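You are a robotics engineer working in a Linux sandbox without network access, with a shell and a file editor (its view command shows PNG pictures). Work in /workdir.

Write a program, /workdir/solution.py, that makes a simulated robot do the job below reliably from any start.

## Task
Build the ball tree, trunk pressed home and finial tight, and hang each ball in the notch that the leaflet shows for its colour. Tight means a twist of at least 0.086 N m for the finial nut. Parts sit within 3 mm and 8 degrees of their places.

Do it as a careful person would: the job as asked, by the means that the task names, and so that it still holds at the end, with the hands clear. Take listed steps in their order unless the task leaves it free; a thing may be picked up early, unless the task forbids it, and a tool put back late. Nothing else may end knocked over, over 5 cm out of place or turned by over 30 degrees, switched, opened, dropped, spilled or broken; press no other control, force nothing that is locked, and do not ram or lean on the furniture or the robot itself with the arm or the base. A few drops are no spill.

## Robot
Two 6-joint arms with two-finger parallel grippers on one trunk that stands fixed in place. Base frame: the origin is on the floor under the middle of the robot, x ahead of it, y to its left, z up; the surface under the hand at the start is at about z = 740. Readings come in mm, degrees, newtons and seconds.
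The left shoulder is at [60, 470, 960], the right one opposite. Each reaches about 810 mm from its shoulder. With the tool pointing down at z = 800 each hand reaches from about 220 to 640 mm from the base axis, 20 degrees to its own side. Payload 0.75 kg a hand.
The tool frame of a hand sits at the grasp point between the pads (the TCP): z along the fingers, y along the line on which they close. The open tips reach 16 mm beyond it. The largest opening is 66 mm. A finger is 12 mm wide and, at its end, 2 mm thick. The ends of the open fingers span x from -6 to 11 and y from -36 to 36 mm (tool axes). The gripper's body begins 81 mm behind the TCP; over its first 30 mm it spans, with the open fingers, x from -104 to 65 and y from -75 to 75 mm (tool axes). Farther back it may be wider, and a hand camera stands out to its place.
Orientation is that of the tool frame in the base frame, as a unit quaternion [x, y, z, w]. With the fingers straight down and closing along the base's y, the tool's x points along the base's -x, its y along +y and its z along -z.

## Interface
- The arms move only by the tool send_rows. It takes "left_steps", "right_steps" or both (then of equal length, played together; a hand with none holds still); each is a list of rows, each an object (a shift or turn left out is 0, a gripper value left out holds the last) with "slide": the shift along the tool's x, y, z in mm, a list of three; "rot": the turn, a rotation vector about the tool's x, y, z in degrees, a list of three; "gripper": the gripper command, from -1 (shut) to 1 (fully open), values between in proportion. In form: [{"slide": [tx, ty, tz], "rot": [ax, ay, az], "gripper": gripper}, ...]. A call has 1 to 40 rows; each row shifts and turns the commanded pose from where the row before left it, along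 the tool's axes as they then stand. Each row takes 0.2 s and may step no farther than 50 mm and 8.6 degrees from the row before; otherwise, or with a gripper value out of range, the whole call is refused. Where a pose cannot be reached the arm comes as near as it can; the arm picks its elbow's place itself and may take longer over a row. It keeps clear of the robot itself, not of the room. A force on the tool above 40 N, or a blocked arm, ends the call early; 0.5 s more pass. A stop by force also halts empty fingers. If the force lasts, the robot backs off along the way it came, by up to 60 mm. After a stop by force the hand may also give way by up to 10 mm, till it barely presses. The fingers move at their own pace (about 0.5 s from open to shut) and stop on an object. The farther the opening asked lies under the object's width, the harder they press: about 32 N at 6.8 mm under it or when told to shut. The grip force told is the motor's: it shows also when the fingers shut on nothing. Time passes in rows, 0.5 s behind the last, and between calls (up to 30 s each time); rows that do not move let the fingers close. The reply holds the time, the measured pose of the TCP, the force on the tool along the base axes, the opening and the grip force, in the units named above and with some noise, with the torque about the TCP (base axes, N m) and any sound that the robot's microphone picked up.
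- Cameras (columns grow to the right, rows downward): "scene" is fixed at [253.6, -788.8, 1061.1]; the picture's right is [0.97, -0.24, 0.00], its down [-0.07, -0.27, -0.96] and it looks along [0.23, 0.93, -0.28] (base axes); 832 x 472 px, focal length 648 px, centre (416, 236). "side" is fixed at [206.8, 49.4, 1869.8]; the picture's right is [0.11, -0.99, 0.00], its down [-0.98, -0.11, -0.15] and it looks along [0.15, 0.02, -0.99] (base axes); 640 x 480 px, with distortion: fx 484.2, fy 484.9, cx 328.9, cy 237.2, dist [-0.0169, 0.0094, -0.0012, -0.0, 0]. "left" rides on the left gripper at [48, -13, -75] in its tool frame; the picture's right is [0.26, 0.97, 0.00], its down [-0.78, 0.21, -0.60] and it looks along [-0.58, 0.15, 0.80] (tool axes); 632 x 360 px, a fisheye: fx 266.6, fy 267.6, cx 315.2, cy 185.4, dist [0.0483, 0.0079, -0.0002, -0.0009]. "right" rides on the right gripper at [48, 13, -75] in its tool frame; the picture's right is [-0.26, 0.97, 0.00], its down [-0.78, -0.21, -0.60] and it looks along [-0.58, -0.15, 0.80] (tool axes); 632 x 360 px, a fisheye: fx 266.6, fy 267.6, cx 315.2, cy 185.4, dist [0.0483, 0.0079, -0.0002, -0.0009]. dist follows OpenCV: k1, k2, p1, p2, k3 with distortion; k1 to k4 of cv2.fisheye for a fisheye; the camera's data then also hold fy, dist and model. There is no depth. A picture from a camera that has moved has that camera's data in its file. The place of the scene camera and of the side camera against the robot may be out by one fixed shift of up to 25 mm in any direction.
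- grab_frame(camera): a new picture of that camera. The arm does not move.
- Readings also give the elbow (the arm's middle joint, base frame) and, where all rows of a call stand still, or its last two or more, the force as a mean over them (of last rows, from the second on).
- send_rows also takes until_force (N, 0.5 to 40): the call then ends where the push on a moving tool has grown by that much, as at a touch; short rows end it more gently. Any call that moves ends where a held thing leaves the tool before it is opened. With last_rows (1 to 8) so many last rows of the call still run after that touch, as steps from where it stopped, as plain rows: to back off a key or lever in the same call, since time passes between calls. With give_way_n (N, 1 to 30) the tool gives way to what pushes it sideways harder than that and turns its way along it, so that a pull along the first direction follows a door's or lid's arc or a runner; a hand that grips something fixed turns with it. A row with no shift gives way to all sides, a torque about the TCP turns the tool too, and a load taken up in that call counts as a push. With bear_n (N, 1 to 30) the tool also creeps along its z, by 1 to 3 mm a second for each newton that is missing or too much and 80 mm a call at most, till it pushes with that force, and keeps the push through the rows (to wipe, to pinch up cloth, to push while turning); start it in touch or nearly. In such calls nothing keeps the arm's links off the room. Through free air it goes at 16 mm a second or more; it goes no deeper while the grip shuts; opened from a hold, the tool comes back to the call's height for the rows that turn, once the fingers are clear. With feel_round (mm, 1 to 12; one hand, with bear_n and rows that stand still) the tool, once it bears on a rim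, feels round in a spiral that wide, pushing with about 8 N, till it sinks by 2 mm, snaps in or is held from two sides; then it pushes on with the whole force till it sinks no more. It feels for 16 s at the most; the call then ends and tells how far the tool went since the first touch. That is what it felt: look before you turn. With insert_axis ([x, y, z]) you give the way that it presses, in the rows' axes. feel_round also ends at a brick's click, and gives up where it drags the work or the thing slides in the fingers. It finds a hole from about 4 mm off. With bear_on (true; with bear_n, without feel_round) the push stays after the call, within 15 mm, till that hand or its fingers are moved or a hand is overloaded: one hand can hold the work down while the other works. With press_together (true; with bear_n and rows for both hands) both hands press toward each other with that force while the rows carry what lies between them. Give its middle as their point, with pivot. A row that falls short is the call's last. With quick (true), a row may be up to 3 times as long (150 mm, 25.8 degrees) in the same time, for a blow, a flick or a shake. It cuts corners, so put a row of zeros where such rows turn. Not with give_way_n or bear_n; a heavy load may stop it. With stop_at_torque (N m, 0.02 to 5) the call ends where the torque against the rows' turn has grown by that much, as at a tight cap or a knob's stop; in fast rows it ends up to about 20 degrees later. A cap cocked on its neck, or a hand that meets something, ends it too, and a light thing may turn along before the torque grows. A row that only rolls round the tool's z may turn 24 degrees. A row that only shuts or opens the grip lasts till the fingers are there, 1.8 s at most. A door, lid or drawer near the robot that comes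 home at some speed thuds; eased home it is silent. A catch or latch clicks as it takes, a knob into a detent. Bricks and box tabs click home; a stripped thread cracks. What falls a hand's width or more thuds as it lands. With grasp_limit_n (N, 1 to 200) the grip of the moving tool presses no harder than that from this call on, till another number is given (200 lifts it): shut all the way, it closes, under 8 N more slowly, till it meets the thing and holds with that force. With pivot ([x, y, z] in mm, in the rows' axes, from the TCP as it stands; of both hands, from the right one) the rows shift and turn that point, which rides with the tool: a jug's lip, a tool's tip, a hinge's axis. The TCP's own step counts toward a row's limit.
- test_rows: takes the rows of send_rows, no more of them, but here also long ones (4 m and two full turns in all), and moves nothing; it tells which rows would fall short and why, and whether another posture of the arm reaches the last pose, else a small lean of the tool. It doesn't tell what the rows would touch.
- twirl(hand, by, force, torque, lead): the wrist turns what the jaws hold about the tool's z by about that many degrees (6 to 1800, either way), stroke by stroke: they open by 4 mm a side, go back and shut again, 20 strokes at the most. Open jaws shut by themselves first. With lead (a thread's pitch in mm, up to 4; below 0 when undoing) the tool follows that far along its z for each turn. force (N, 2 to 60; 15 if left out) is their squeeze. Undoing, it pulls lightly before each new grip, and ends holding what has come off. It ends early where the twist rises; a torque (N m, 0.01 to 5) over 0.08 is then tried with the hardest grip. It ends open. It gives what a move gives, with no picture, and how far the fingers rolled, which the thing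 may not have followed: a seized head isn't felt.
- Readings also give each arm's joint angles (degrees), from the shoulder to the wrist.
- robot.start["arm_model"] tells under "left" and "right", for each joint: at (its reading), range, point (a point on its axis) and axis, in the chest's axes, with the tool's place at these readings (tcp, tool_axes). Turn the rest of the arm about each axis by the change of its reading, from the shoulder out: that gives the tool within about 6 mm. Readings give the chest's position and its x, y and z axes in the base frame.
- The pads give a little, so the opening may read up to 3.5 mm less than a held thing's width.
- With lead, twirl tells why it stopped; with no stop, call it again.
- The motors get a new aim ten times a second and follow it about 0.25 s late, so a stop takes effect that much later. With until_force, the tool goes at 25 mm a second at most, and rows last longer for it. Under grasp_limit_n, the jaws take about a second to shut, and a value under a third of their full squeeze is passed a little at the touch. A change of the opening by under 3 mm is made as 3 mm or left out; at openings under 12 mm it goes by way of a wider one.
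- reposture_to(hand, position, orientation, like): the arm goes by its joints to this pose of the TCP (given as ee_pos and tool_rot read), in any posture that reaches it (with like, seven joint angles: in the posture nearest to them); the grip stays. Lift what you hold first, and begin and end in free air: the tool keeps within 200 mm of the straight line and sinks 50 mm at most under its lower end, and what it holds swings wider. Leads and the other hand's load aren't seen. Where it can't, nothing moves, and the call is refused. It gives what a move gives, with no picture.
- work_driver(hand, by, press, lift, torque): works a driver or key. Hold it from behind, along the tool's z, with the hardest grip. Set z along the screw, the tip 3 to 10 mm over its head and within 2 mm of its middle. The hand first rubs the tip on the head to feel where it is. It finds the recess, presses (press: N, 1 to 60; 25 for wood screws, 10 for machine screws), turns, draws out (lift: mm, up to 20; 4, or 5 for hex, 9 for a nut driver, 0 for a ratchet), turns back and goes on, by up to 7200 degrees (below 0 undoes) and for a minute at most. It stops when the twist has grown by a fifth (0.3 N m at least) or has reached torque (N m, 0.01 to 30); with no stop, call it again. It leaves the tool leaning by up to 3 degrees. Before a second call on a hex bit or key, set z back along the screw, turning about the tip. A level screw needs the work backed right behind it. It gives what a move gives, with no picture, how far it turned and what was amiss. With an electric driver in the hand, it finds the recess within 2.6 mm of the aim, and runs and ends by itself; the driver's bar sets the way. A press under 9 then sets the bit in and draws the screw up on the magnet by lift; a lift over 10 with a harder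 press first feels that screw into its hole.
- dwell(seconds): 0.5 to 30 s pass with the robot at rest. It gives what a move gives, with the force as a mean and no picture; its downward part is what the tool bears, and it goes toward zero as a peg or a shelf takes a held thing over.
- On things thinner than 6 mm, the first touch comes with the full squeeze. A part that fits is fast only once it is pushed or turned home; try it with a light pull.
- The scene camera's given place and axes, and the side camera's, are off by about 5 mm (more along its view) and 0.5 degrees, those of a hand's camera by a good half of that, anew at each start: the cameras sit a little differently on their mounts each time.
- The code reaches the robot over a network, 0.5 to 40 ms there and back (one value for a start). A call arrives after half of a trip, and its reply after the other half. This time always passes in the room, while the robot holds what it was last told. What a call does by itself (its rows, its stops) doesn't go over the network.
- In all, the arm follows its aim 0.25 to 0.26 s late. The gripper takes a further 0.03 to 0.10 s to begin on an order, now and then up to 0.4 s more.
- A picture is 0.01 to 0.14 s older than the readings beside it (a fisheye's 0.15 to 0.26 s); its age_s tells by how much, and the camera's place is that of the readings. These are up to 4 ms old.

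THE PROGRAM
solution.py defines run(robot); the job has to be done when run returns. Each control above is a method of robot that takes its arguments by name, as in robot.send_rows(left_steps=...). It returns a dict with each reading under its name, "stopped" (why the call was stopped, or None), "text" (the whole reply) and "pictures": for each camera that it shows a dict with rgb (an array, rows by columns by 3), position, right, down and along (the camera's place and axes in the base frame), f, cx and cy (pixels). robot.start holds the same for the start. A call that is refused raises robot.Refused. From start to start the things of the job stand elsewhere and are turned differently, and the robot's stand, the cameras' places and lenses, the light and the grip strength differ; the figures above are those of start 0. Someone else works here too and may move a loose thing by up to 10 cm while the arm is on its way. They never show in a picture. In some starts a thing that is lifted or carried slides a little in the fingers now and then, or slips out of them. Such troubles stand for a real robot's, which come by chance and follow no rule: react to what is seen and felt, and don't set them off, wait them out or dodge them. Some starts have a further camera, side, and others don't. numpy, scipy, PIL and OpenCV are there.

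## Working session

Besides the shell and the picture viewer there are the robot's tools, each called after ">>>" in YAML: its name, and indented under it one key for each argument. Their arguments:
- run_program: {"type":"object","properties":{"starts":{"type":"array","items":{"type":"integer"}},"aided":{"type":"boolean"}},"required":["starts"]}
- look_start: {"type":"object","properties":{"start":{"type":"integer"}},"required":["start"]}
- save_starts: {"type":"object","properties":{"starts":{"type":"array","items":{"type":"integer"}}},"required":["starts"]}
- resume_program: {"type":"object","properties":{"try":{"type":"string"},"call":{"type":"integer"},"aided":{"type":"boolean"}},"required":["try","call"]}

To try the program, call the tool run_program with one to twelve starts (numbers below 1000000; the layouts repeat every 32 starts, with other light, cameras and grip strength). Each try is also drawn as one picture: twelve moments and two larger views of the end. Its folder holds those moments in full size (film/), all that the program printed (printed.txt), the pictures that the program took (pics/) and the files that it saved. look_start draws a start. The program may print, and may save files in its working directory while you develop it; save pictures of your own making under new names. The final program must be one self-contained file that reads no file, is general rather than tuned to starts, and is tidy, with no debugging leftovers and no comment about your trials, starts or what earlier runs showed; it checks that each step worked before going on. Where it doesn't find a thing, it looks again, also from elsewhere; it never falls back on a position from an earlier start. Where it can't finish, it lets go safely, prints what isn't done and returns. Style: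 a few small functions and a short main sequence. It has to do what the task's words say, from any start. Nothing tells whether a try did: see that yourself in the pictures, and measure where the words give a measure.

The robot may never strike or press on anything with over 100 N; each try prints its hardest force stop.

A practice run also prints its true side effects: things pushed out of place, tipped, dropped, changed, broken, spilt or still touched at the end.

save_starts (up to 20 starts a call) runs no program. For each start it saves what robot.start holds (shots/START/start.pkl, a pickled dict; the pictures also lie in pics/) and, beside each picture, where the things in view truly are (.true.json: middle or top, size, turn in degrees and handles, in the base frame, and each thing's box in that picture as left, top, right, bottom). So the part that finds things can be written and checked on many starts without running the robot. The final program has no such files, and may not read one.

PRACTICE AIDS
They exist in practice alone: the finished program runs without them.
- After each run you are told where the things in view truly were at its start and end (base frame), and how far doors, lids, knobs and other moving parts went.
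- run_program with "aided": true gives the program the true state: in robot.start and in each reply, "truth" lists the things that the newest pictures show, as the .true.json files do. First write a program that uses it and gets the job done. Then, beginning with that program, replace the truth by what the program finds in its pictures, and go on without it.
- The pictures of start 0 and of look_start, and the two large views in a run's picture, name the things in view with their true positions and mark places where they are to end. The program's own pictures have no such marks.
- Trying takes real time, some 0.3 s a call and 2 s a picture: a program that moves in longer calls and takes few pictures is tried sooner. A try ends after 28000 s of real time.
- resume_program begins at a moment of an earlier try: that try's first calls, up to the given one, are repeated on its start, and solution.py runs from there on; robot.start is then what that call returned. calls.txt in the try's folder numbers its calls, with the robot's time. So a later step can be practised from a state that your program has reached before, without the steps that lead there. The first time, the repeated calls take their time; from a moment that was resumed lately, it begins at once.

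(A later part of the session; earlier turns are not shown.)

View /workdir/v/a.png

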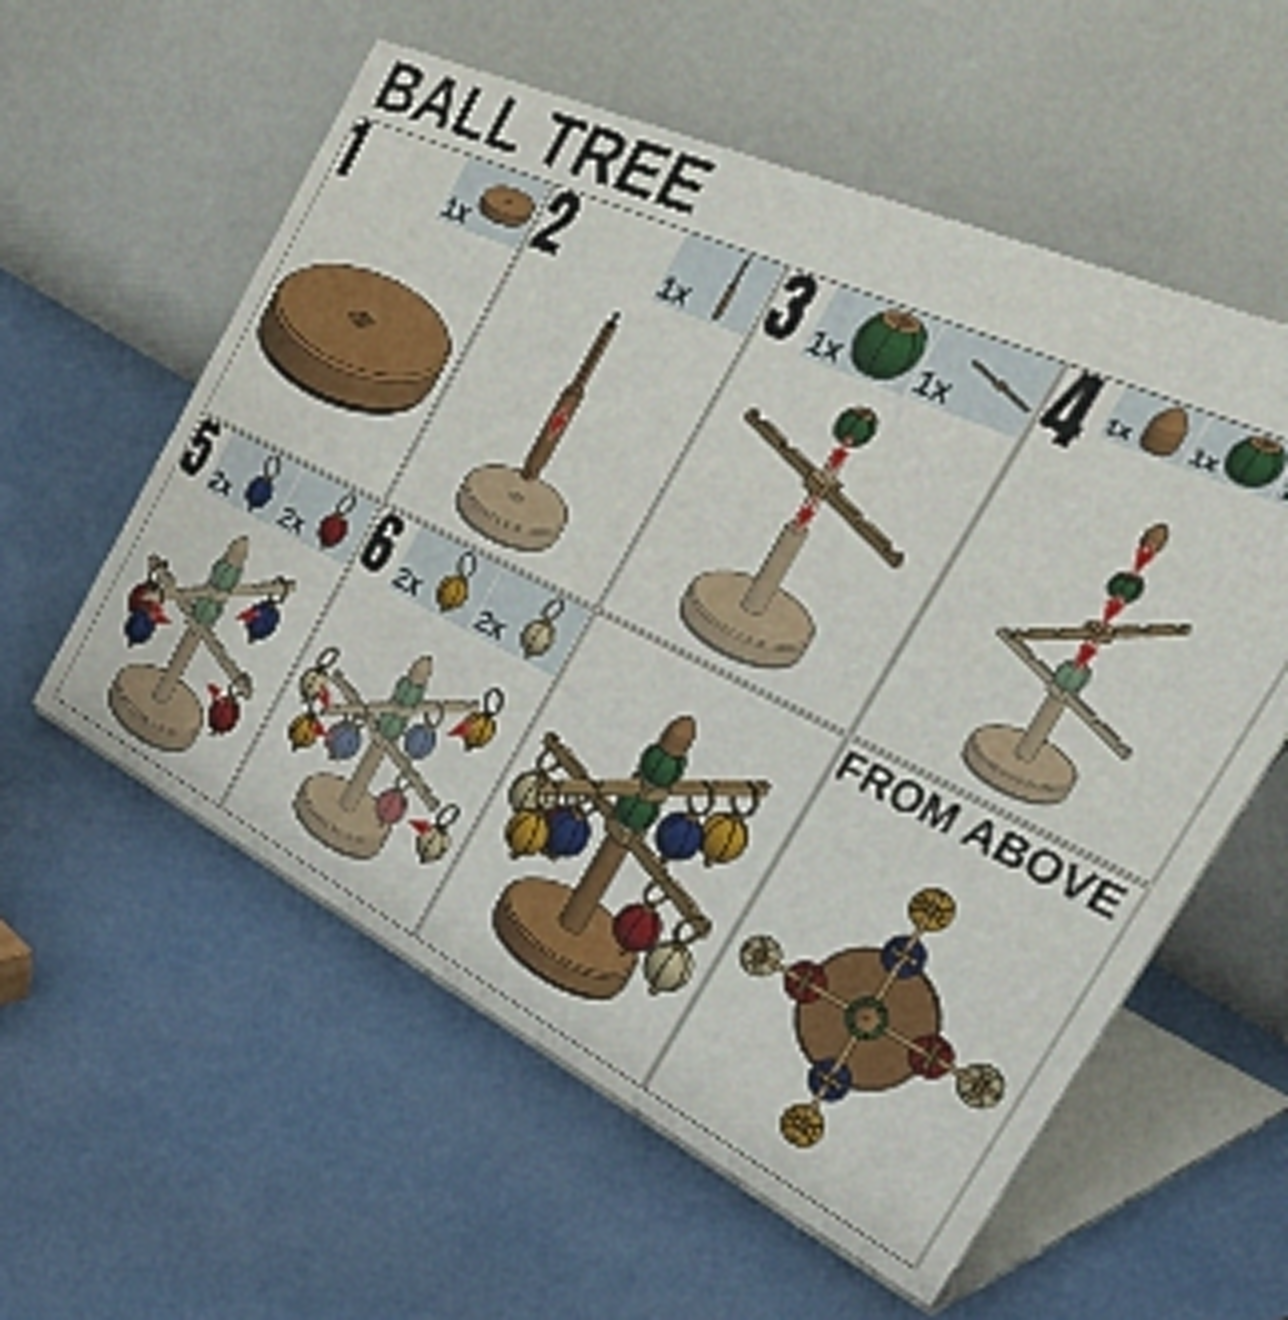

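View /workdir/v/s0.png

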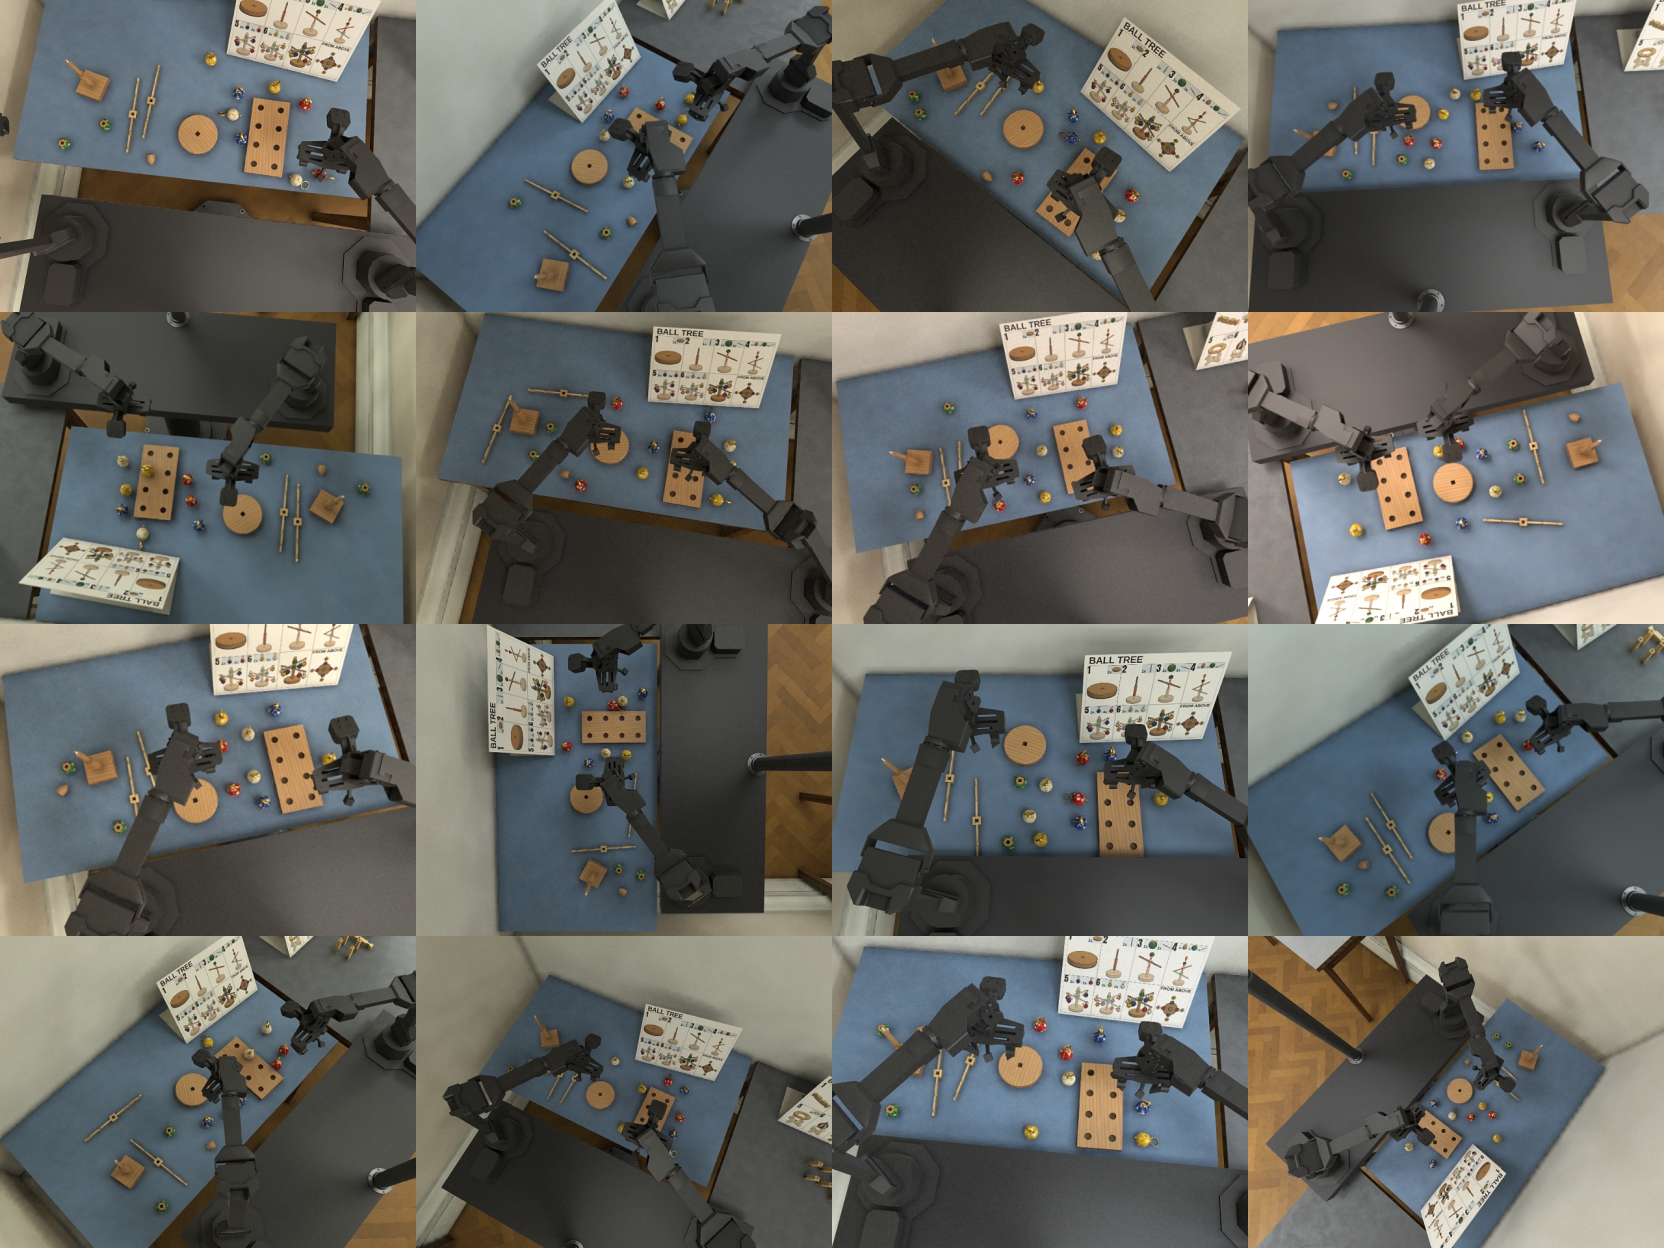

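>>> look_start:
  start: 5

```text
time: 0.0
left_ee_pos: [365.1, 298.5, 1028.1]
left_tool_rot: [0.001, 1.0, 0.004, -0.008]
left_contact_force: [-0.7, 0.3, -0.5]
left_torque: [-0.01, 0.0, -0.01]
left_grip_width: 66.1
left_grasp_force: 0.1
left_joint angles: [29.3, -0.8, 0.0, 97.1, 0.0, 84.7, 29.1]
left_elbow: [108.1, 443.0, 1260.9]
right_ee_pos: [350.3, 2.8, 954.3]
right_tool_rot: [-0.003, 1.0, -0.01, -0.007]
right_contact_force: [1.6, -0.4, 0.3]
right_torque: [-0.04, 0.0, -0.01]
right_grip_width: 66.1
right_grasp_force: 0.1
right_joint angles: [58.4, 47.8, 0.0, 35.3, 0.1, 98.4, 57.9]
right_elbow: [196.8, -246.7, 1117.8]
chest position: [0.1, 0.1, 960.1]
chest axes: [[1.0, 0.0, 0.0], [0.0, 1.0, 0.0], [0.0, 0.0, 1.0]]
pictures: runs/003_start5/pics/000_scene.png, runs/003_start5/pics/000_right.png, runs/003_start5/pics/000_left.png, runs/003_start5/pics/000_side.png
```

```bash
cd /workdir; python3 - <<'E'
import cv2,numpy as np
out=[]
for i in range(32):
    im=cv2.imread(f'shots/{i}/pics/000_scene.png')
    out.append(cv2.resize(im[90:440,500:832],(208,219),interpolation=cv2.INTER_AREA))
cv2.imwrite(f'v/s0.png',np.vstack([np.hstack(out[j*8:j*8+8]) for j in range(4)]))
E
python3 - <<'E'
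import json,numpy as np
A={}
for i in range(32):
    T={}
    for c in ['side','scene','left','right']:
        for t in json.load(open(f'/workdir/shots/{i}/pics/000_{c}.true.json'))['things']:
            T[(t['name'],tuple(t['centre']))]=t
    A[i]=list(T.values())
    L=A[i]
    g=lambda n:[t for t in L if n in t['name']]
    f=lambda t:'(%d,%d,%d)'%(t['centre'][0],t['centre'][1],t['yaw'])
    print(i,len(L),'base',*map(f,g('base')),'trunk',*map(f,g('trunk')),'arm',*map(f,g('arm')),'bead',*[f(t)+('T' if t['tilt'] else '') for t in g('bead')],'nut',*[f(t)+str(t['tilt']) for t in g('nut')],'lying',[t['tilt'] for t in L if t['name'].endswith('ball') and t['tilt']],'board',sum(t['centre'][2]>786 for t in L if t['name'].endswith('ball')))
json.dump(A,open('/workdir/truth0.json','w'))
B=np.array([t['centre'] for L in A.values() for t in L if t['name'].endswith('ball')]); print(B.min(0),B.max(0))
print({(t['name'],tuple(t['size'])) for L in A.values() for t in L})
E
```

```text
0 16 base (445,133,52) trunk (582,536,-104) arm (550,317,-4) (493,376,0) bead (358,599,0) (443,467,140) nut (337,286,-167)98 lying [98, 101, 109] board 0
1 16 base (543,203,-151) trunk (419,583,-66) arm (586,363,7) (400,492,179) bead (693,468,36) (346,370,-121) nut (295,285,-21)98 lying [110, 84] board 1
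2 16 base (431,263,-10) trunk (431,608,-116) arm (520,436,7) (466,499,2) bead (250,588,-156) (285,657,91) nut (226,248,-95)98 lying [110] board 0
3 16 base (479,58,-82) trunk (370,409,-100) arm (415,213,-1) (464,288,-178) bead (292,101,-50) (246,314,-47) nut (527,376,-69)98 lying [] board 0
4 16 base (509,309,-49) trunk (453,606,-116) arm (487,457,-2) (516,507,2) bead (293,377,79) (374,739,-16) nut (319,586,2)98 lying [98] board 1
5 16 base (452,287,103) trunk (495,615,-90) arm (631,495,-87) (454,711,171) bead (373,551,66) (485,512,-101) nut (322,429,89)98 lying [110, 98] board 0
6 16 base (535,219,133) trunk (526,543,-105) arm (437,396,-7) (425,455,0) bead (718,395,175) (425,571,-79) nut (328,573,6)98 lying [] board 0
7 16 base (401,39,-89) trunk (408,511,-88) arm (594,245,73) (342,351,-1) bead (445,271,-6) (319,279,122) nut (275,520,-128)98 lying [] board 0
8 16 base (330,265,-176) trunk (495,545,-86) arm (455,391,-173) (375,455,0) bead (294,513,-115) (516,645,-138) nut (450,672,-47)98 lying [] board 0
9 16 base (488,136,25) trunk (462,467,-119) arm (291,173,-97) (417,362,4) bead (351,449,-167) (255,476,-101) nut (337,548,-29)98 lying [92, 2] board 0
10 16 base (548,292,74) trunk (412,655,-62) arm (293,435,5) (431,533,-1) bead (225,332,140) (419,303,-166) nut (290,667,12)98 lying [110] board 0
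11 16 base (316,349,16) trunk (501,668,-82) arm (459,500,-1) (395,557,1) bead (368,748,116) (265,617,-130) nut (399,654,62)98 lying [] board 0
12 16 base (529,180,-30) trunk (476,576,-80) arm (676,474,86) (423,475,6) bead (295,576,-134) (474,364,-39) nut (321,297,69)98 lying [16, 110] board 1
13 16 base (409,213,-64) trunk (566,599,-53) arm (429,371,179) (417,449,4) bead (407,612,13) (331,683,-9) nut (406,514,-33)98 lying [110, 110] board 0
14 16 base (452,200,172) trunk (441,557,-93) arm (460,364,168) (406,459,5) bead (270,572,-43) (540,667,80) nut (553,538,-60)98 lying [110, 110] board 0
15 16 base (323,207,-119) trunk (512,584,-70) arm (469,376,178) (389,465,-5) bead (376,586,-54) (287,587,160) nut (252,367,85)98 lying [107] board 0
16 16 base (556,222,108) trunk (494,591,-78) arm (448,356,174) (448,472,1) bead (249,202,178) (342,611,-143) nut (357,528,-102)98 lying [18, 98] board 1
17 16 base (367,217,108) trunk (345,514,-88) arm (329,351,2) (345,424,4) bead (216,628,-119) (533,409,-85) nut (207,271,-97)98 lying [1, 103] board 1
18 16 base (537,295,140) trunk (463,637,-92) arm (405,450,-5) (482,508,0) bead (315,764,73) (311,338,140) nut (310,577,-18)98 lying [20] board 1
19 16 base (612,205,-172) trunk (495,515,-90) arm (391,349,177) (416,424,2) bead (317,526,-157) (423,618,-118) nut (687,412,-104)98 lying [] board 0
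20 16 base (420,293,99) trunk (582,611,-112) arm (738,401,-3) (453,463,-1) bead (465,577,-132) (527,746,125) nut (393,548,26)98 lying [] board 0
21 16 base (494,63,160) trunk (487,408,-73) arm (362,202,2) (379,252,0) bead (261,129,-118) (324,329,-131) nut (268,417,121)98 lying [] board 0
22 16 base (404,278,7) trunk (423,588,-90) arm (468,441,7) (374,512,0) bead (239,581,-35) (518,641,37) nut (244,376,-32)98 lying [13] board 1
23 16 base (472,110,-48) trunk (385,449,-114) arm (444,279,-6) (347,349,2) bead (248,509,-131) (272,433,95) nut (434,591,46)98 lying [110, 98, 98] board 0
24 16 base (374,138,-83) trunk (544,407,-79) arm (439,259,2) (469,314,-1) bead (307,429,-68) (431,455,56) nut (433,542,-171)98 lying [110] board 0
25 16 base (405,110,-45) trunk (444,475,-86) arm (538,272,-179) (640,455,-81) bead (339,259,109) (333,349,125) nut (265,418,167)98 lying [109] board 0
26 16 base (402,259,180) trunk (439,523,-91) arm (471,375,-7) (651,553,-63) bead (336,488,37) (287,637,-137) nut (265,506,12)98 lying [98] board 0
27 16 base (532,188,11) trunk (494,541,-71) arm (359,349,172) (431,435,5) bead (329,553,158) (253,516,82) nut (304,620,135)98 lying [110] board 0
28 16 base (346,209,4) trunk (525,492,-89) arm (444,346,-5) (383,414,0) bead (376,480,-171) (253,498,89) nut (450,615,11)98 lying [] board 0
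29 16 base (477,232,-9) trunk (619,578,-63) arm (481,376,-8) (475,469,6) bead (515,567,173) (351,609,72) nut (421,557,-57)98 lying [] board 0
30 16 base (498,283,-78) trunk (555,544,-116) arm (453,401,-1) (425,455,0) bead (456,703,-161) (419,557,-4) nut (331,263,-80)98 lying [] board 0
31 16 base (351,200,90) trunk (575,496,-96) arm (532,312,-3) (403,403,2) bead (326,567,-109) (480,677,63) nut (287,322,61)98 lying [] board 0
[ 218. -428.  756.] [722. 361. 791.]
{('green bead', (41.0, 41.0, 32.0)), ('blue ball', (42.0, 42.0, 84.0)), ('finial nut', (27.0, 27.0, 35.0)), ('cream ball', (42.0, 42.0, 84.0)), ('tree base', (140.0, 140.0, 28.0)), ('yellow ball', (42.0, 42.0, 84.0)), ('tree trunk', (24.0, 24.0, 219.0)), ('red ball', (42.0, 42.0, 84.0)), ('ball board', (132.0, 270.0, 20.0)), ('notched arm', (280.0, 26.0, 14.0))}
```

View /workdir/v/s0.png

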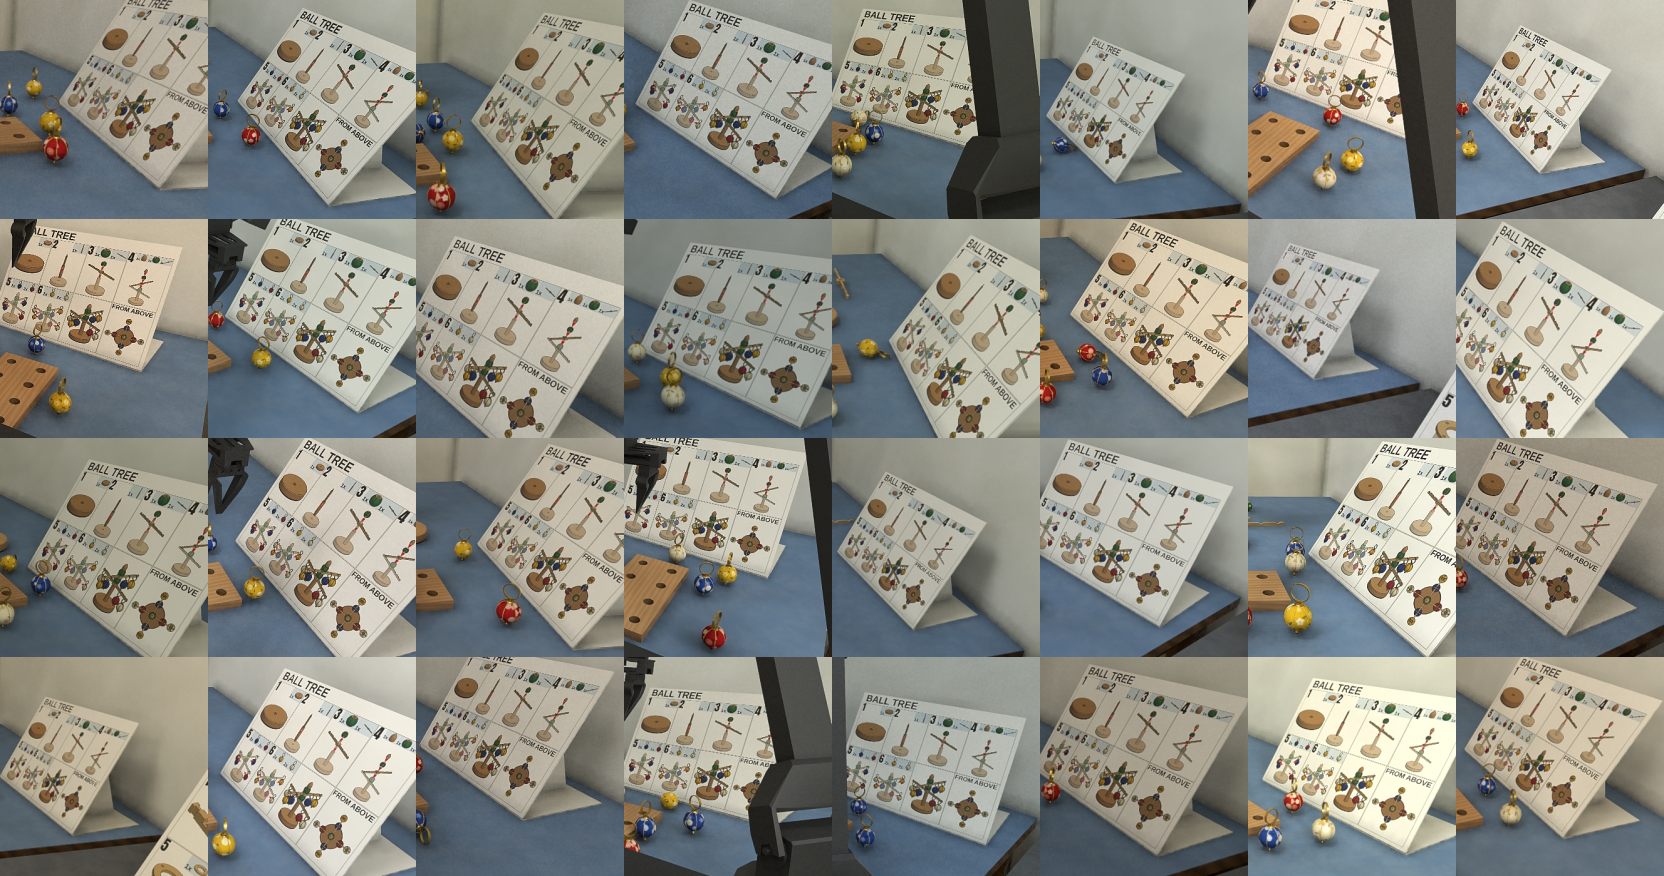

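```bash
cd /workdir; cat > solution.py <<'E'
import numpy as np, pickle, time, os
from scipy.spatial.transform import Rotation as Rot
LOG=[]
def pose(r,h):
    return np.array(r[h+'_ee_pos']), Rot.from_quat(r[h+'_tool_rot']).as_matrix()
def rows_to(p0,R0,p1,R1,step=40,ang=8):
    rv=Rot.from_matrix(R0.T@R1).as_rotvec()
    n=int(max(1,np.ceil(np.linalg.norm(p1-p0)/step),np.ceil(np.degrees(np.linalg.norm(rv))/ang)))
    rows=[];R=R0
    for i in range(n):
        rows.append({'slide':(R.T@(p1-p0)/n).tolist(),'rot':np.degrees(rv/n).tolist()})
        R=R@Rot.from_rotvec(rv/n).as_matrix()
    return rows
D=np.diag([-1.,1,-1])
def ori(yaw,tilt=0):
    return Rot.from_euler('z',yaw,degrees=True).as_matrix()@Rot.from_euler('y',-tilt,degrees=True).as_matrix()@D
def run(robot):
    r=robot.start
    print(os.getcwd(),dir(robot))
    print(r['truth'])
    cmd=pose(r,'left')
    def go(p,R):
        nonlocal cmd,r
        t=time.time()
        r=robot.send_rows(left_steps=rows_to(*cmd,np.array(p,float),R))
        cmd=(np.array(p,float),R)
        q,Q=pose(r,'left')
        print('go',p,'err',(q-p).round(1),np.degrees(Rot.from_matrix(Q@R.T).as_rotvec()).round(2),r['stopped'],list(r['pictures']),r['time'],round(time.time()-t,2),r['left_contact_force'])
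        LOG.append(dict(r))
    def look(c='left'):
        t=time.time()
        g=robot.grab_frame(camera=c)
        print('look',list(g),round(time.time()-t,2))
        LOG.append(dict(g))
        return g
    go([400,600,1020],ori(0))
    print(r['text'])
    g=look(); print(g['text'])
    go([400,450,1000],ori(0))
    go([400,250,950],ori(0))
    go([430,133,850],ori(0)); look()
    go([445,133,800],ori(0)); look()
    go([445,133,800],ori(0))
    go([445,133,800],ori(0))
    go([445,135,800],ori(0))
    go([445,137,800],ori(0))
    go([445,139,800],ori(0))
    go([445,141,800],ori(0))
    go([445,139,800],ori(0))
    go([445,137,800],ori(0))
    go([445,135,800],ori(0))
    go([445,133,800],ori(0))
    go([445,133,850],ori(0))
    go([337,286,850],ori(0))
    go([337,286,790],ori(0)); look()
    pickle.dump(LOG,open('log.pkl','wb'))
E
```

```text
(no output)
```

>>> run_program:
  starts: [0]
  aided: true

```text
start 0: the program ran to its end; ended at 18 s after 22 calls; force stops 0; side effects: none; picture: runs/004_start0/film.png
truly, at the start (base frame, mm): tree base middle [445.0, 133.0, 754.0], turned 52.0 degrees; notched arm middle [550.0, 317.0, 747.0], turned -4.0 degrees; green bead middle [358.0, 599.0, 756.0], turned 0.0 degrees; red ball middle [347.0, -317.0, 759.0], turned -9.0 degrees; red ball middle [592.0, -234.0, 782.0], turned 126.0 degrees; cream ball middle [530.0, 30.0, 758.0], turned 6.0 degrees; cream ball middle [318.0, -234.0, 757.0], turned -145.0 degrees; notched arm middle [493.0, 376.0, 747.0], turned 0.0 degrees; green bead middle [443.0, 467.0, 756.0], turned 140.0 degrees; blue ball middle [443.0, -19.0, 782.0], turned -77.0 degrees; blue ball middle [606.0, 5.0, 782.0], turned 157.0 degrees; yellow ball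 middle [722.0, 119.0, 782.0], turned -9.0 degrees; yellow ball middle [643.0, -120.0, 782.0], turned -139.0 degrees; tree trunk middle [582.0, 536.0, 856.0], turned -104.0 degrees; finial nut middle [337.0, 286.0, 753.0], turned -167.0 degrees; ball board middle [463.0, -112.0, 750.0], turned -92.0 degrees
truly, at the end (base frame, mm): tree base middle [445.0, 133.0, 754.0], turned 52.0 degrees; notched arm middle [550.0, 317.0, 747.0], turned -4.0 degrees; green bead middle [358.0, 599.0, 756.0], turned 0.0 degrees; red ball middle [347.0, -317.0, 759.0], turned -9.0 degrees; red ball middle [592.0, -234.0, 782.0], turned 126.0 degrees; cream ball middle [530.0, 30.0, 758.0], turned 6.0 degrees; cream ball middle [318.0, -234.0, 757.0], turned -145.0 degrees; notched arm middle [493.0, 376.0, 747.0], turned 0.0 degrees; green bead middle [443.0, 467.0, 756.0], turned 140.0 degrees; blue ball middle [443.0, -19.0, 782.0], turned -77.0 degrees; blue ball middle [606.0, 5.0, 782.0], turned 157.0 degrees; yellow ball middle [722.0, 119.0, 782.0], turned -9.0 degrees; yellow ball middle [643.0, -120.0, 782.0], turned -139.0 degrees; tree trunk middle [582.0, 536.0, 856.0], turned -104.0 degrees; finial nut middle [337.0, 286.0, 753.0], turned -167.0 degrees; ball board middle [463.0, -112.0, 750.0], turned -92.0 degrees
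0.3, -2.9]
left_torque: [0.04, -0.08, -0.06]
left_grip_width: 66.1
left_grasp_force: 0.0
left_joint angles: [-21.0, 1.8, 0.0, 96.7, -0.3, 82.7, -21.2]
left_elbow: [123.9, 495.1, 1257.9]
right_ee_pos: [355.7, -218.4, 1003.8]
right_tool_rot: [-0.002, 1.0, -0.007, -0.008]
right_contact_force: [-0.8, -1.1, -0.6]
right_torque: [0.0, -0.05, -0.05]
right_grip_width: 66.1
right_grasp_force: 0.0
right_joint angles: [40.4, 7.1, 0.0, 91.9, 0.0, 82.2, 40.2]
right_elbow: [133.1, -408.0, 1249.8]
left joints allow a turn about the tool's z of: [150.0, -190.0]
chest position: [0.0, -0.1, 960.0]
chest axes: [[1.0, 0.0, 0.0], [0.0, 1.0, 0.0], [0.0, 0.0, 1.0]]
look ['stopped', 'text', 'taken', 'truth', 'pictures'] 0.87
taken
go [400, 450, 1000] err [ 0.9  0.2 -0.3] [ 0.69  0.23 -0.11] None [] 2.6 0.6 [3.4, -0.2, 2.0]
go [400, 250, 950] err [-3.5  7.3 -4.4] [ 1.38  0.46 -0.11] None [] 4.3 0.67 [-4.9, 3.1, -0.6]
go [430, 133, 850] err [-0.9  9.9 -7. ] [ 1.72  0.34 -0.11] None [] 5.7 0.55 [-5.1, 4.6, 0.2]
look ['stopped', 'text', 'taken', 'truth', 'pictures'] 1.04
go [445, 133, 800] err [-2.7  8.1 -6.8] [1.72 0.34 0.  ] None [] 6.7 0.47 [-5.6, 3.8, 1.3]
look ['stopped', 'text', 'taken', 'truth', 'pictures'] 0.83
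go [445, 133, 800] err [-2.   7.6 -6.9] [1.6  0.34 0.  ] None [] 7.5 0.32 [-4.6, 3.6, 1.6]
go [445, 133, 800] err [-1.9  7.6 -6.8] [1.6  0.34 0.  ] None [] 8.2 0.31 [-3.4, 3.5, 1.5]
go [445, 135, 800] err [-1.   5.1 -6.9] [ 1.38  0.11 -0.11] None [] 8.9 0.47 [0.6, -0.9, 0.5]
go [445, 137, 800] err [-0.2  3.9 -7. ] [ 1.38  0.11 -0.11] None [] 9.8 0.43 [1.3, -1.2, 1.1]
go [445, 139, 800] err [ -1.4   4.7 -10. ] [ 1.6   0.23 -0.11] None [] 10.5 0.33 [3.8, -3.7, 0.4]
go [445, 141, 800] err [ -1.5   3.9 -10.9] [ 1.72  0.34 -0.11] None [] 11.3 0.34 [4.1, -3.7, 0.0]
go [445, 139, 800] err [ -1.5   6.  -10.9] [ 1.72  0.34 -0.11] None [] 12.0 0.72 [0.5, -0.8, -1.2]
go [445, 137, 800] err [ -1.7   8.2 -10.6] [ 1.72  0.46 -0.11] None [] 12.8 0.34 [-4.9, 3.3, 0.8]
go [445, 135, 800] err [ 0.1  9.  -8.3] [ 1.6   0.34 -0.11] None [] 13.5 0.32 [-4.7, 4.3, -0.2]
go [445, 133, 800] err [ 1.  10.3 -8.1] [1.6  0.34 0.  ] None [] 14.3 0.31 [-5.3, 4.7, 1.3]
go [445, 133, 850] err [ -0.1  11.9 -21.4] [2.52 1.15 0.11] None [] 15.2 0.4 [0.9, 0.7, -2.9]
go [337, 286, 850] err [ 3.8  2.3 -5.9] [1.49 0.46 0.11] None [] 16.8 0.62 [3.5, -2.5, -1.3]
go [337, 286, 790] err [3.3 2.2 0. ] [ 0.92 -0.46 -0.46] None [] 17.7 0.61 [0.6, -0.8, 1.8]
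look ['stopped', 'text', 'taken', 'truth', 'pictures'] 0.84
```

```bash
cd /workdir; ls runs runs/*
```

```text
runs:
003_start5
004_start0

runs/003_start5:
pics

runs/004_start0:
calls.txt
film
film.png
log.pkl
pics
printed.txt
solution.py
```

```bash
cd /workdir; head -c 700 runs/004_start0/printed.txt; echo; cat runs/004_start0/calls.txt | cut -c1-200 | head -5; ls runs/004_start0/pics runs/004_start0/film; python3 - <<'E'
import pickle,cv2,numpy as np
L=pickle.load(open('runs/004_start0/log.pkl','rb'))
print(L[0].keys()); print(L[1]['taken'], L[1]['truth'][:2], L[0]['truth'][:1])
ims=[l['pictures']['left']['rgb'][...,::-1] for l in L if l['pictures']]
cv2.imwrite('v/a.png',cv2.resize(np.vstack([np.hstack(ims[:2]),np.hstack(ims[2:4])]),None,fx=1.3,fy=1.3,interpolation=cv2.INTER_CUBIC))
E
for b in egl osmesa; do MUJOCO_GL=$b python3 -c "
import mujoco
print(mujoco.__version__)
m=mujoco.MjModel.from_xml_string('<mujoco><worldbody><geom size=\"1\"/></worldbody></mujoco>')
r=mujoco.Renderer(m,100,100);print('ok')
" 2>&1 | tail -1; done
```

```text
/workdir/runs/004_start0 ['Refused', '__class__', '__delattr__', '__dict__', '__dir__', '__doc__', '__eq__', '__firstlineno__', '__format__', '__ge__', '__getattr__', '__getattribute__', '__getstate__', '__gt__', '__hash__', '__init__', '__init_subclass__', '__le__', '__lt__', '__module__', '__ne__', '__new__', '__reduce__', '__reduce_ex__', '__repr__', '__setattr__', '__sizeof__', '__static_attributes__', '__str__', '__subclasshook__', '__weakref__', '_answer', '_n', 'start']
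[{'name': 'tree base', 'centre': [445.0, 133.0, 754.0], 'size': [140.0, 140.0, 28.0], 'yaw': 52.0, 'tilt': 0, 'foot_top_z': [740.0, 768.0]}, {'name': 'notched arm', 'centre': [550.0, 317.0, 747.0], 'size': [280.0, 26.0
1 1.2 s send_rows
2 1.2 s grab_frame
3 2.6 s send_rows
4 4.3 s send_rows
5 5.7 s send_rows
runs/004_start0/film:
00_0s.png
01_0s.png
02_6s.png
03_6s.png
04_6s.png
05_11s.png
06_11s.png
07_17s.png
08_17s.png
09_17s.png
10_18s.png
11_18s.png

runs/004_start0/pics:
000_left.json
000_left.png
000_right.json
000_right.png
000_scene.json
000_scene.png
000_side.json
000_side.png
002_left.json
002_left.png
007_left.json
007_left.png
009_left.json
009_left.png
025_left.json
025_left.png
dict_keys(['stopped', 'text', 'time', 'left_ee_pos', 'left_tool_rot', 'left_contact_force', 'left_torque', 'left_grip_width', 'left_grasp_force', 'left_joint angles', 'left_elbow', 'right_ee_pos', 'right_tool_rot', 'right_contact_force', 'right_torque', 'right_grip_width', 'right_grasp_force', 'right_joint angles', 'right_elbow', "left joints allow a turn about the tool's z of", 'chest position', 'chest axes', 'truth', 'pictures'])
 [{'name': 'tree base', 'centre': [445.0, 133.0, 754.0], 'size': [140.0, 140.0, 28.0], 'yaw': 52.0, 'tilt': 0, 'foot_top_z': [740.0, 768.0]}, {'name': 'notched arm', 'centre': [550.0, 317.0, 747.0], 'size': [280.0, 26.0, 14.0], 'yaw': -4.0, 'tilt': 0, 'foot_top_z': [740.0, 754.0]}] [{'name': 'tree base', 'centre': [445.0, 133.0, 754.0], 'size': [140.0, 140.0, 28.0], 'yaw': 52.0, 'tilt': 0, 'foot_top_z': [740.0, 768.0]}]
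AttributeError: 'NoneType' object has no attribute 'eglQueryString'
AttributeError: 'NoneType' object has no attribute 'glGetError'
```

View /workdir/v/a.png

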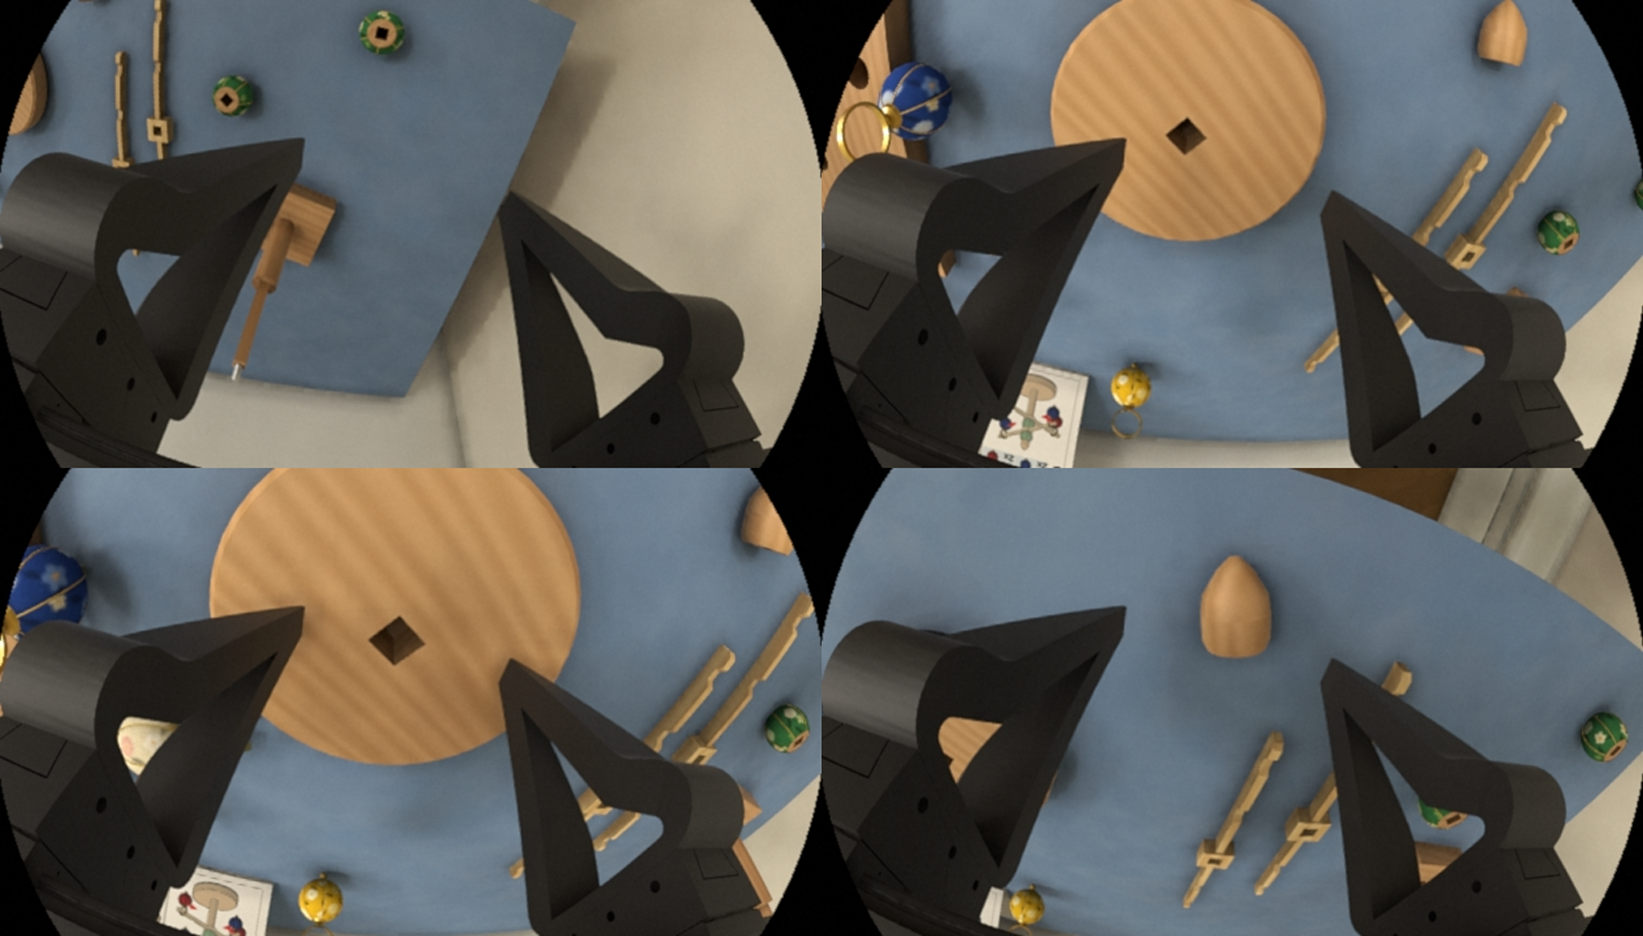

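```bash
cd /workdir; mkdir -p dev; cat > dev/kin.py <<'E'
import numpy as np
from scipy.spatial.transform import Rotation as Rot
def rv(v): return Rot.from_rotvec(np.radians(v)).as_matrix()
def vr(R): return np.degrees(Rot.from_matrix(R).as_rotvec())
def Rx(a): return rv([a,0,0])
def Ry(a): return rv([0,a,0])
def Rz(a): return rv([0,0,a])
SG={'left':np.array([-1,1,1,-1,1,-1.]),'right':np.ones(6)}
SH={'left':np.array([60,470,960.]),'right':np.array([60,-470,960.])}
UX,UZ,FL,TL=59.55,300.,300.,200.
def jq(r,h):
    return np.delete(np.array(r[h+'_joint angles']),2)*SG[h]
def fk(q,h):
    R=Rz(q[0])@Ry(q[1]); p=SH[h]+R@[UX,0,UZ]
    R=R@Ry(q[2]); p=p+R@[0,0,FL]
    R=R@Rz(q[3])@Ry(q[4])@Rz(q[5])
    return p+R[:,2]*TL,R
def ik(p,R,h,near=None):
    w=p-R[:,2]*TL-SH[h]; q1=np.degrees(np.arctan2(w[1],w[0])); r=np.hypot(w[0],w[1]); d=np.linalg.norm(w)
    U=np.hypot(UX,UZ); off=np.degrees(np.arctan2(UX,UZ))
    c=(d*d-U*U-FL*FL)/(2*U*FL)
    if abs(c)>1: return None
    b=np.degrees(np.arccos(c)); q3=b+off
    q2=np.degrees(np.arctan2(r,w[2]))-np.degrees(np.arctan2(FL*np.sin(np.radians(b)),U+FL*c))-off
    M=(Rz(q1)@Ry(q2+q3)).T@R
    q5=np.degrees(np.arccos(np.clip(M[2,2],-1,1))); q4=np.degrees(np.arctan2(M[1,2],M[0,2])); q6=np.degrees(np.arctan2(M[2,1],-M[2,0]))
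    a=np.array([q1,q2,q3,q4,q5,q6]); w=lambda x:(x+180)%360-180
    b=np.array([q1,q2,q3,w(q4+180),-q5,w(q6+180)])
    if near is None: return a
    return a if np.abs(a-near).sum()<np.abs(b-near).sum() else b
def pose(r,h):
    return np.array(r[h+'_ee_pos']), Rot.from_quat(r[h+'_tool_rot']).as_matrix()
def rows_to(p0,R0,p1,R1,step=40,ang=8):
    v=vr(R0.T@R1)
    n=int(max(1,np.ceil(np.linalg.norm(p1-p0)/step),np.ceil(np.linalg.norm(v)/ang)))
    rows=[];R=R0
    for i in range(n):
        rows.append({'slide':(R.T@(p1-p0)/n).tolist(),'rot':(v/n).tolist()})
        R=R@rv(v/n)
    return rows
D=np.diag([-1.,1,-1])
def ori(yaw,tilt=0,roll=0):
    return Rz(yaw)@Ry(-tilt)@D@Rz(roll)
E
cat > solution.py <<'E'
import sys; sys.path.insert(0,'/workdir/dev')
from kin import *
import pickle,time
LOG=[]
def run(robot):
    r=robot.start; h='left'
    cmd=pose(r,h)
    def go(p,R,step=40,tag='',hold=0):
        nonlocal cmd,r
        p=np.array(p,float)
        rows=rows_to(*cmd,p,R,step)+[{}]*hold
        r=robot.send_rows(left_steps=rows)
        cmd=(p,R); q=jq(r,h); qc=ik(p,R,h,q)
        print(tag,'qc',qc.round(1),'e',(q-qc).round(2),'dp',(pose(r,h)[0]-p).round(1),r['stopped'],r['left_contact_force'])
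        LOG.append(dict(r,cmd=cmd,qc=qc,tag=tag))
    go([400,450,1000],ori(0))
    go([420,250,900],ori(0))
    q0=ik(*cmd,h)
    for j in range(6):
        s=[.4,.4,.6,1,1,1][j]
        for k in [1,2,3,4,5,6,7,6,5,4,3,2,1,0,-1,-2,-3,0]:
            q=q0.copy(); q[j]+=k*s
            go(*fk(q,h),tag='j%d %.1f'%(j,k*s))
    for k in range(3): go(*cmd,tag='hold',hold=10)
    pickle.dump(LOG,open('log.pkl','wb'))
E
python3 - <<'E'
import sys; sys.path.insert(0,'/workdir/dev')
from kin import *
import pickle
L=pickle.load(open('/workdir/runs/004_start0/log.pkl','rb'))
for l in L[:8]:
    if 'time' in l:
      for h in ['left','right']:
        p,R=pose(l,h); q=jq(l,h); P,Q=fk(q,h); print(h,(P-p).round(2),vr(Q.T@R).round(2),(ik(p,R,h,q)-q).round(2))
E
```

```text
left [-0.12  0.01 -0.01] [ 0.07  0.03 -0.01] [ 0.02  0.06 -0.07 -0.06  0.07  0.02]
right [-0.    0.06 -0.35] [ 0.03  0.   -0.03] [ 0.   -0.01 -0.06 -0.02  0.08 -0.02]
left [-0.04 -0.19 -0.16] [-0.08 -0.03 -0.11] [-0.02 -0.02 -0.01  0.09  0.   -0.14]
right [-0.    0.06 -0.35] [ 0.03  0.   -0.03] [ 0.   -0.01 -0.06 -0.02  0.08 -0.02]
left [-0.17 -0.09 -0.1 ] [ 0.07 -0.03 -0.1 ] [ 0.05 -0.03  0.02 -0.05 -0.06 -0.04]
right [-0.    0.06 -0.35] [ 0.03  0.   -0.03] [ 0.   -0.01 -0.06 -0.02  0.08 -0.02]
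left [0.37 0.34 0.09] [ 0.03 -0.09  0.07] [-0.07 -0.06  0.13  0.04 -0.16 -0.02]
right [-0.    0.06 -0.35] [-0.09  0.   -0.03] [-0.04 -0.05  0.    0.07 -0.01 -0.08]
left [-0.35  0.22 -0.68] [ 0.06 -0.22 -0.03] [-0.03 -0.13  0.09  0.11 -0.17 -0.11]
right [0.33 0.24 0.16] [-0.02  0.08 -0.03] [-0.03 -0.04  0.09  0.07 -0.   -0.07]
```

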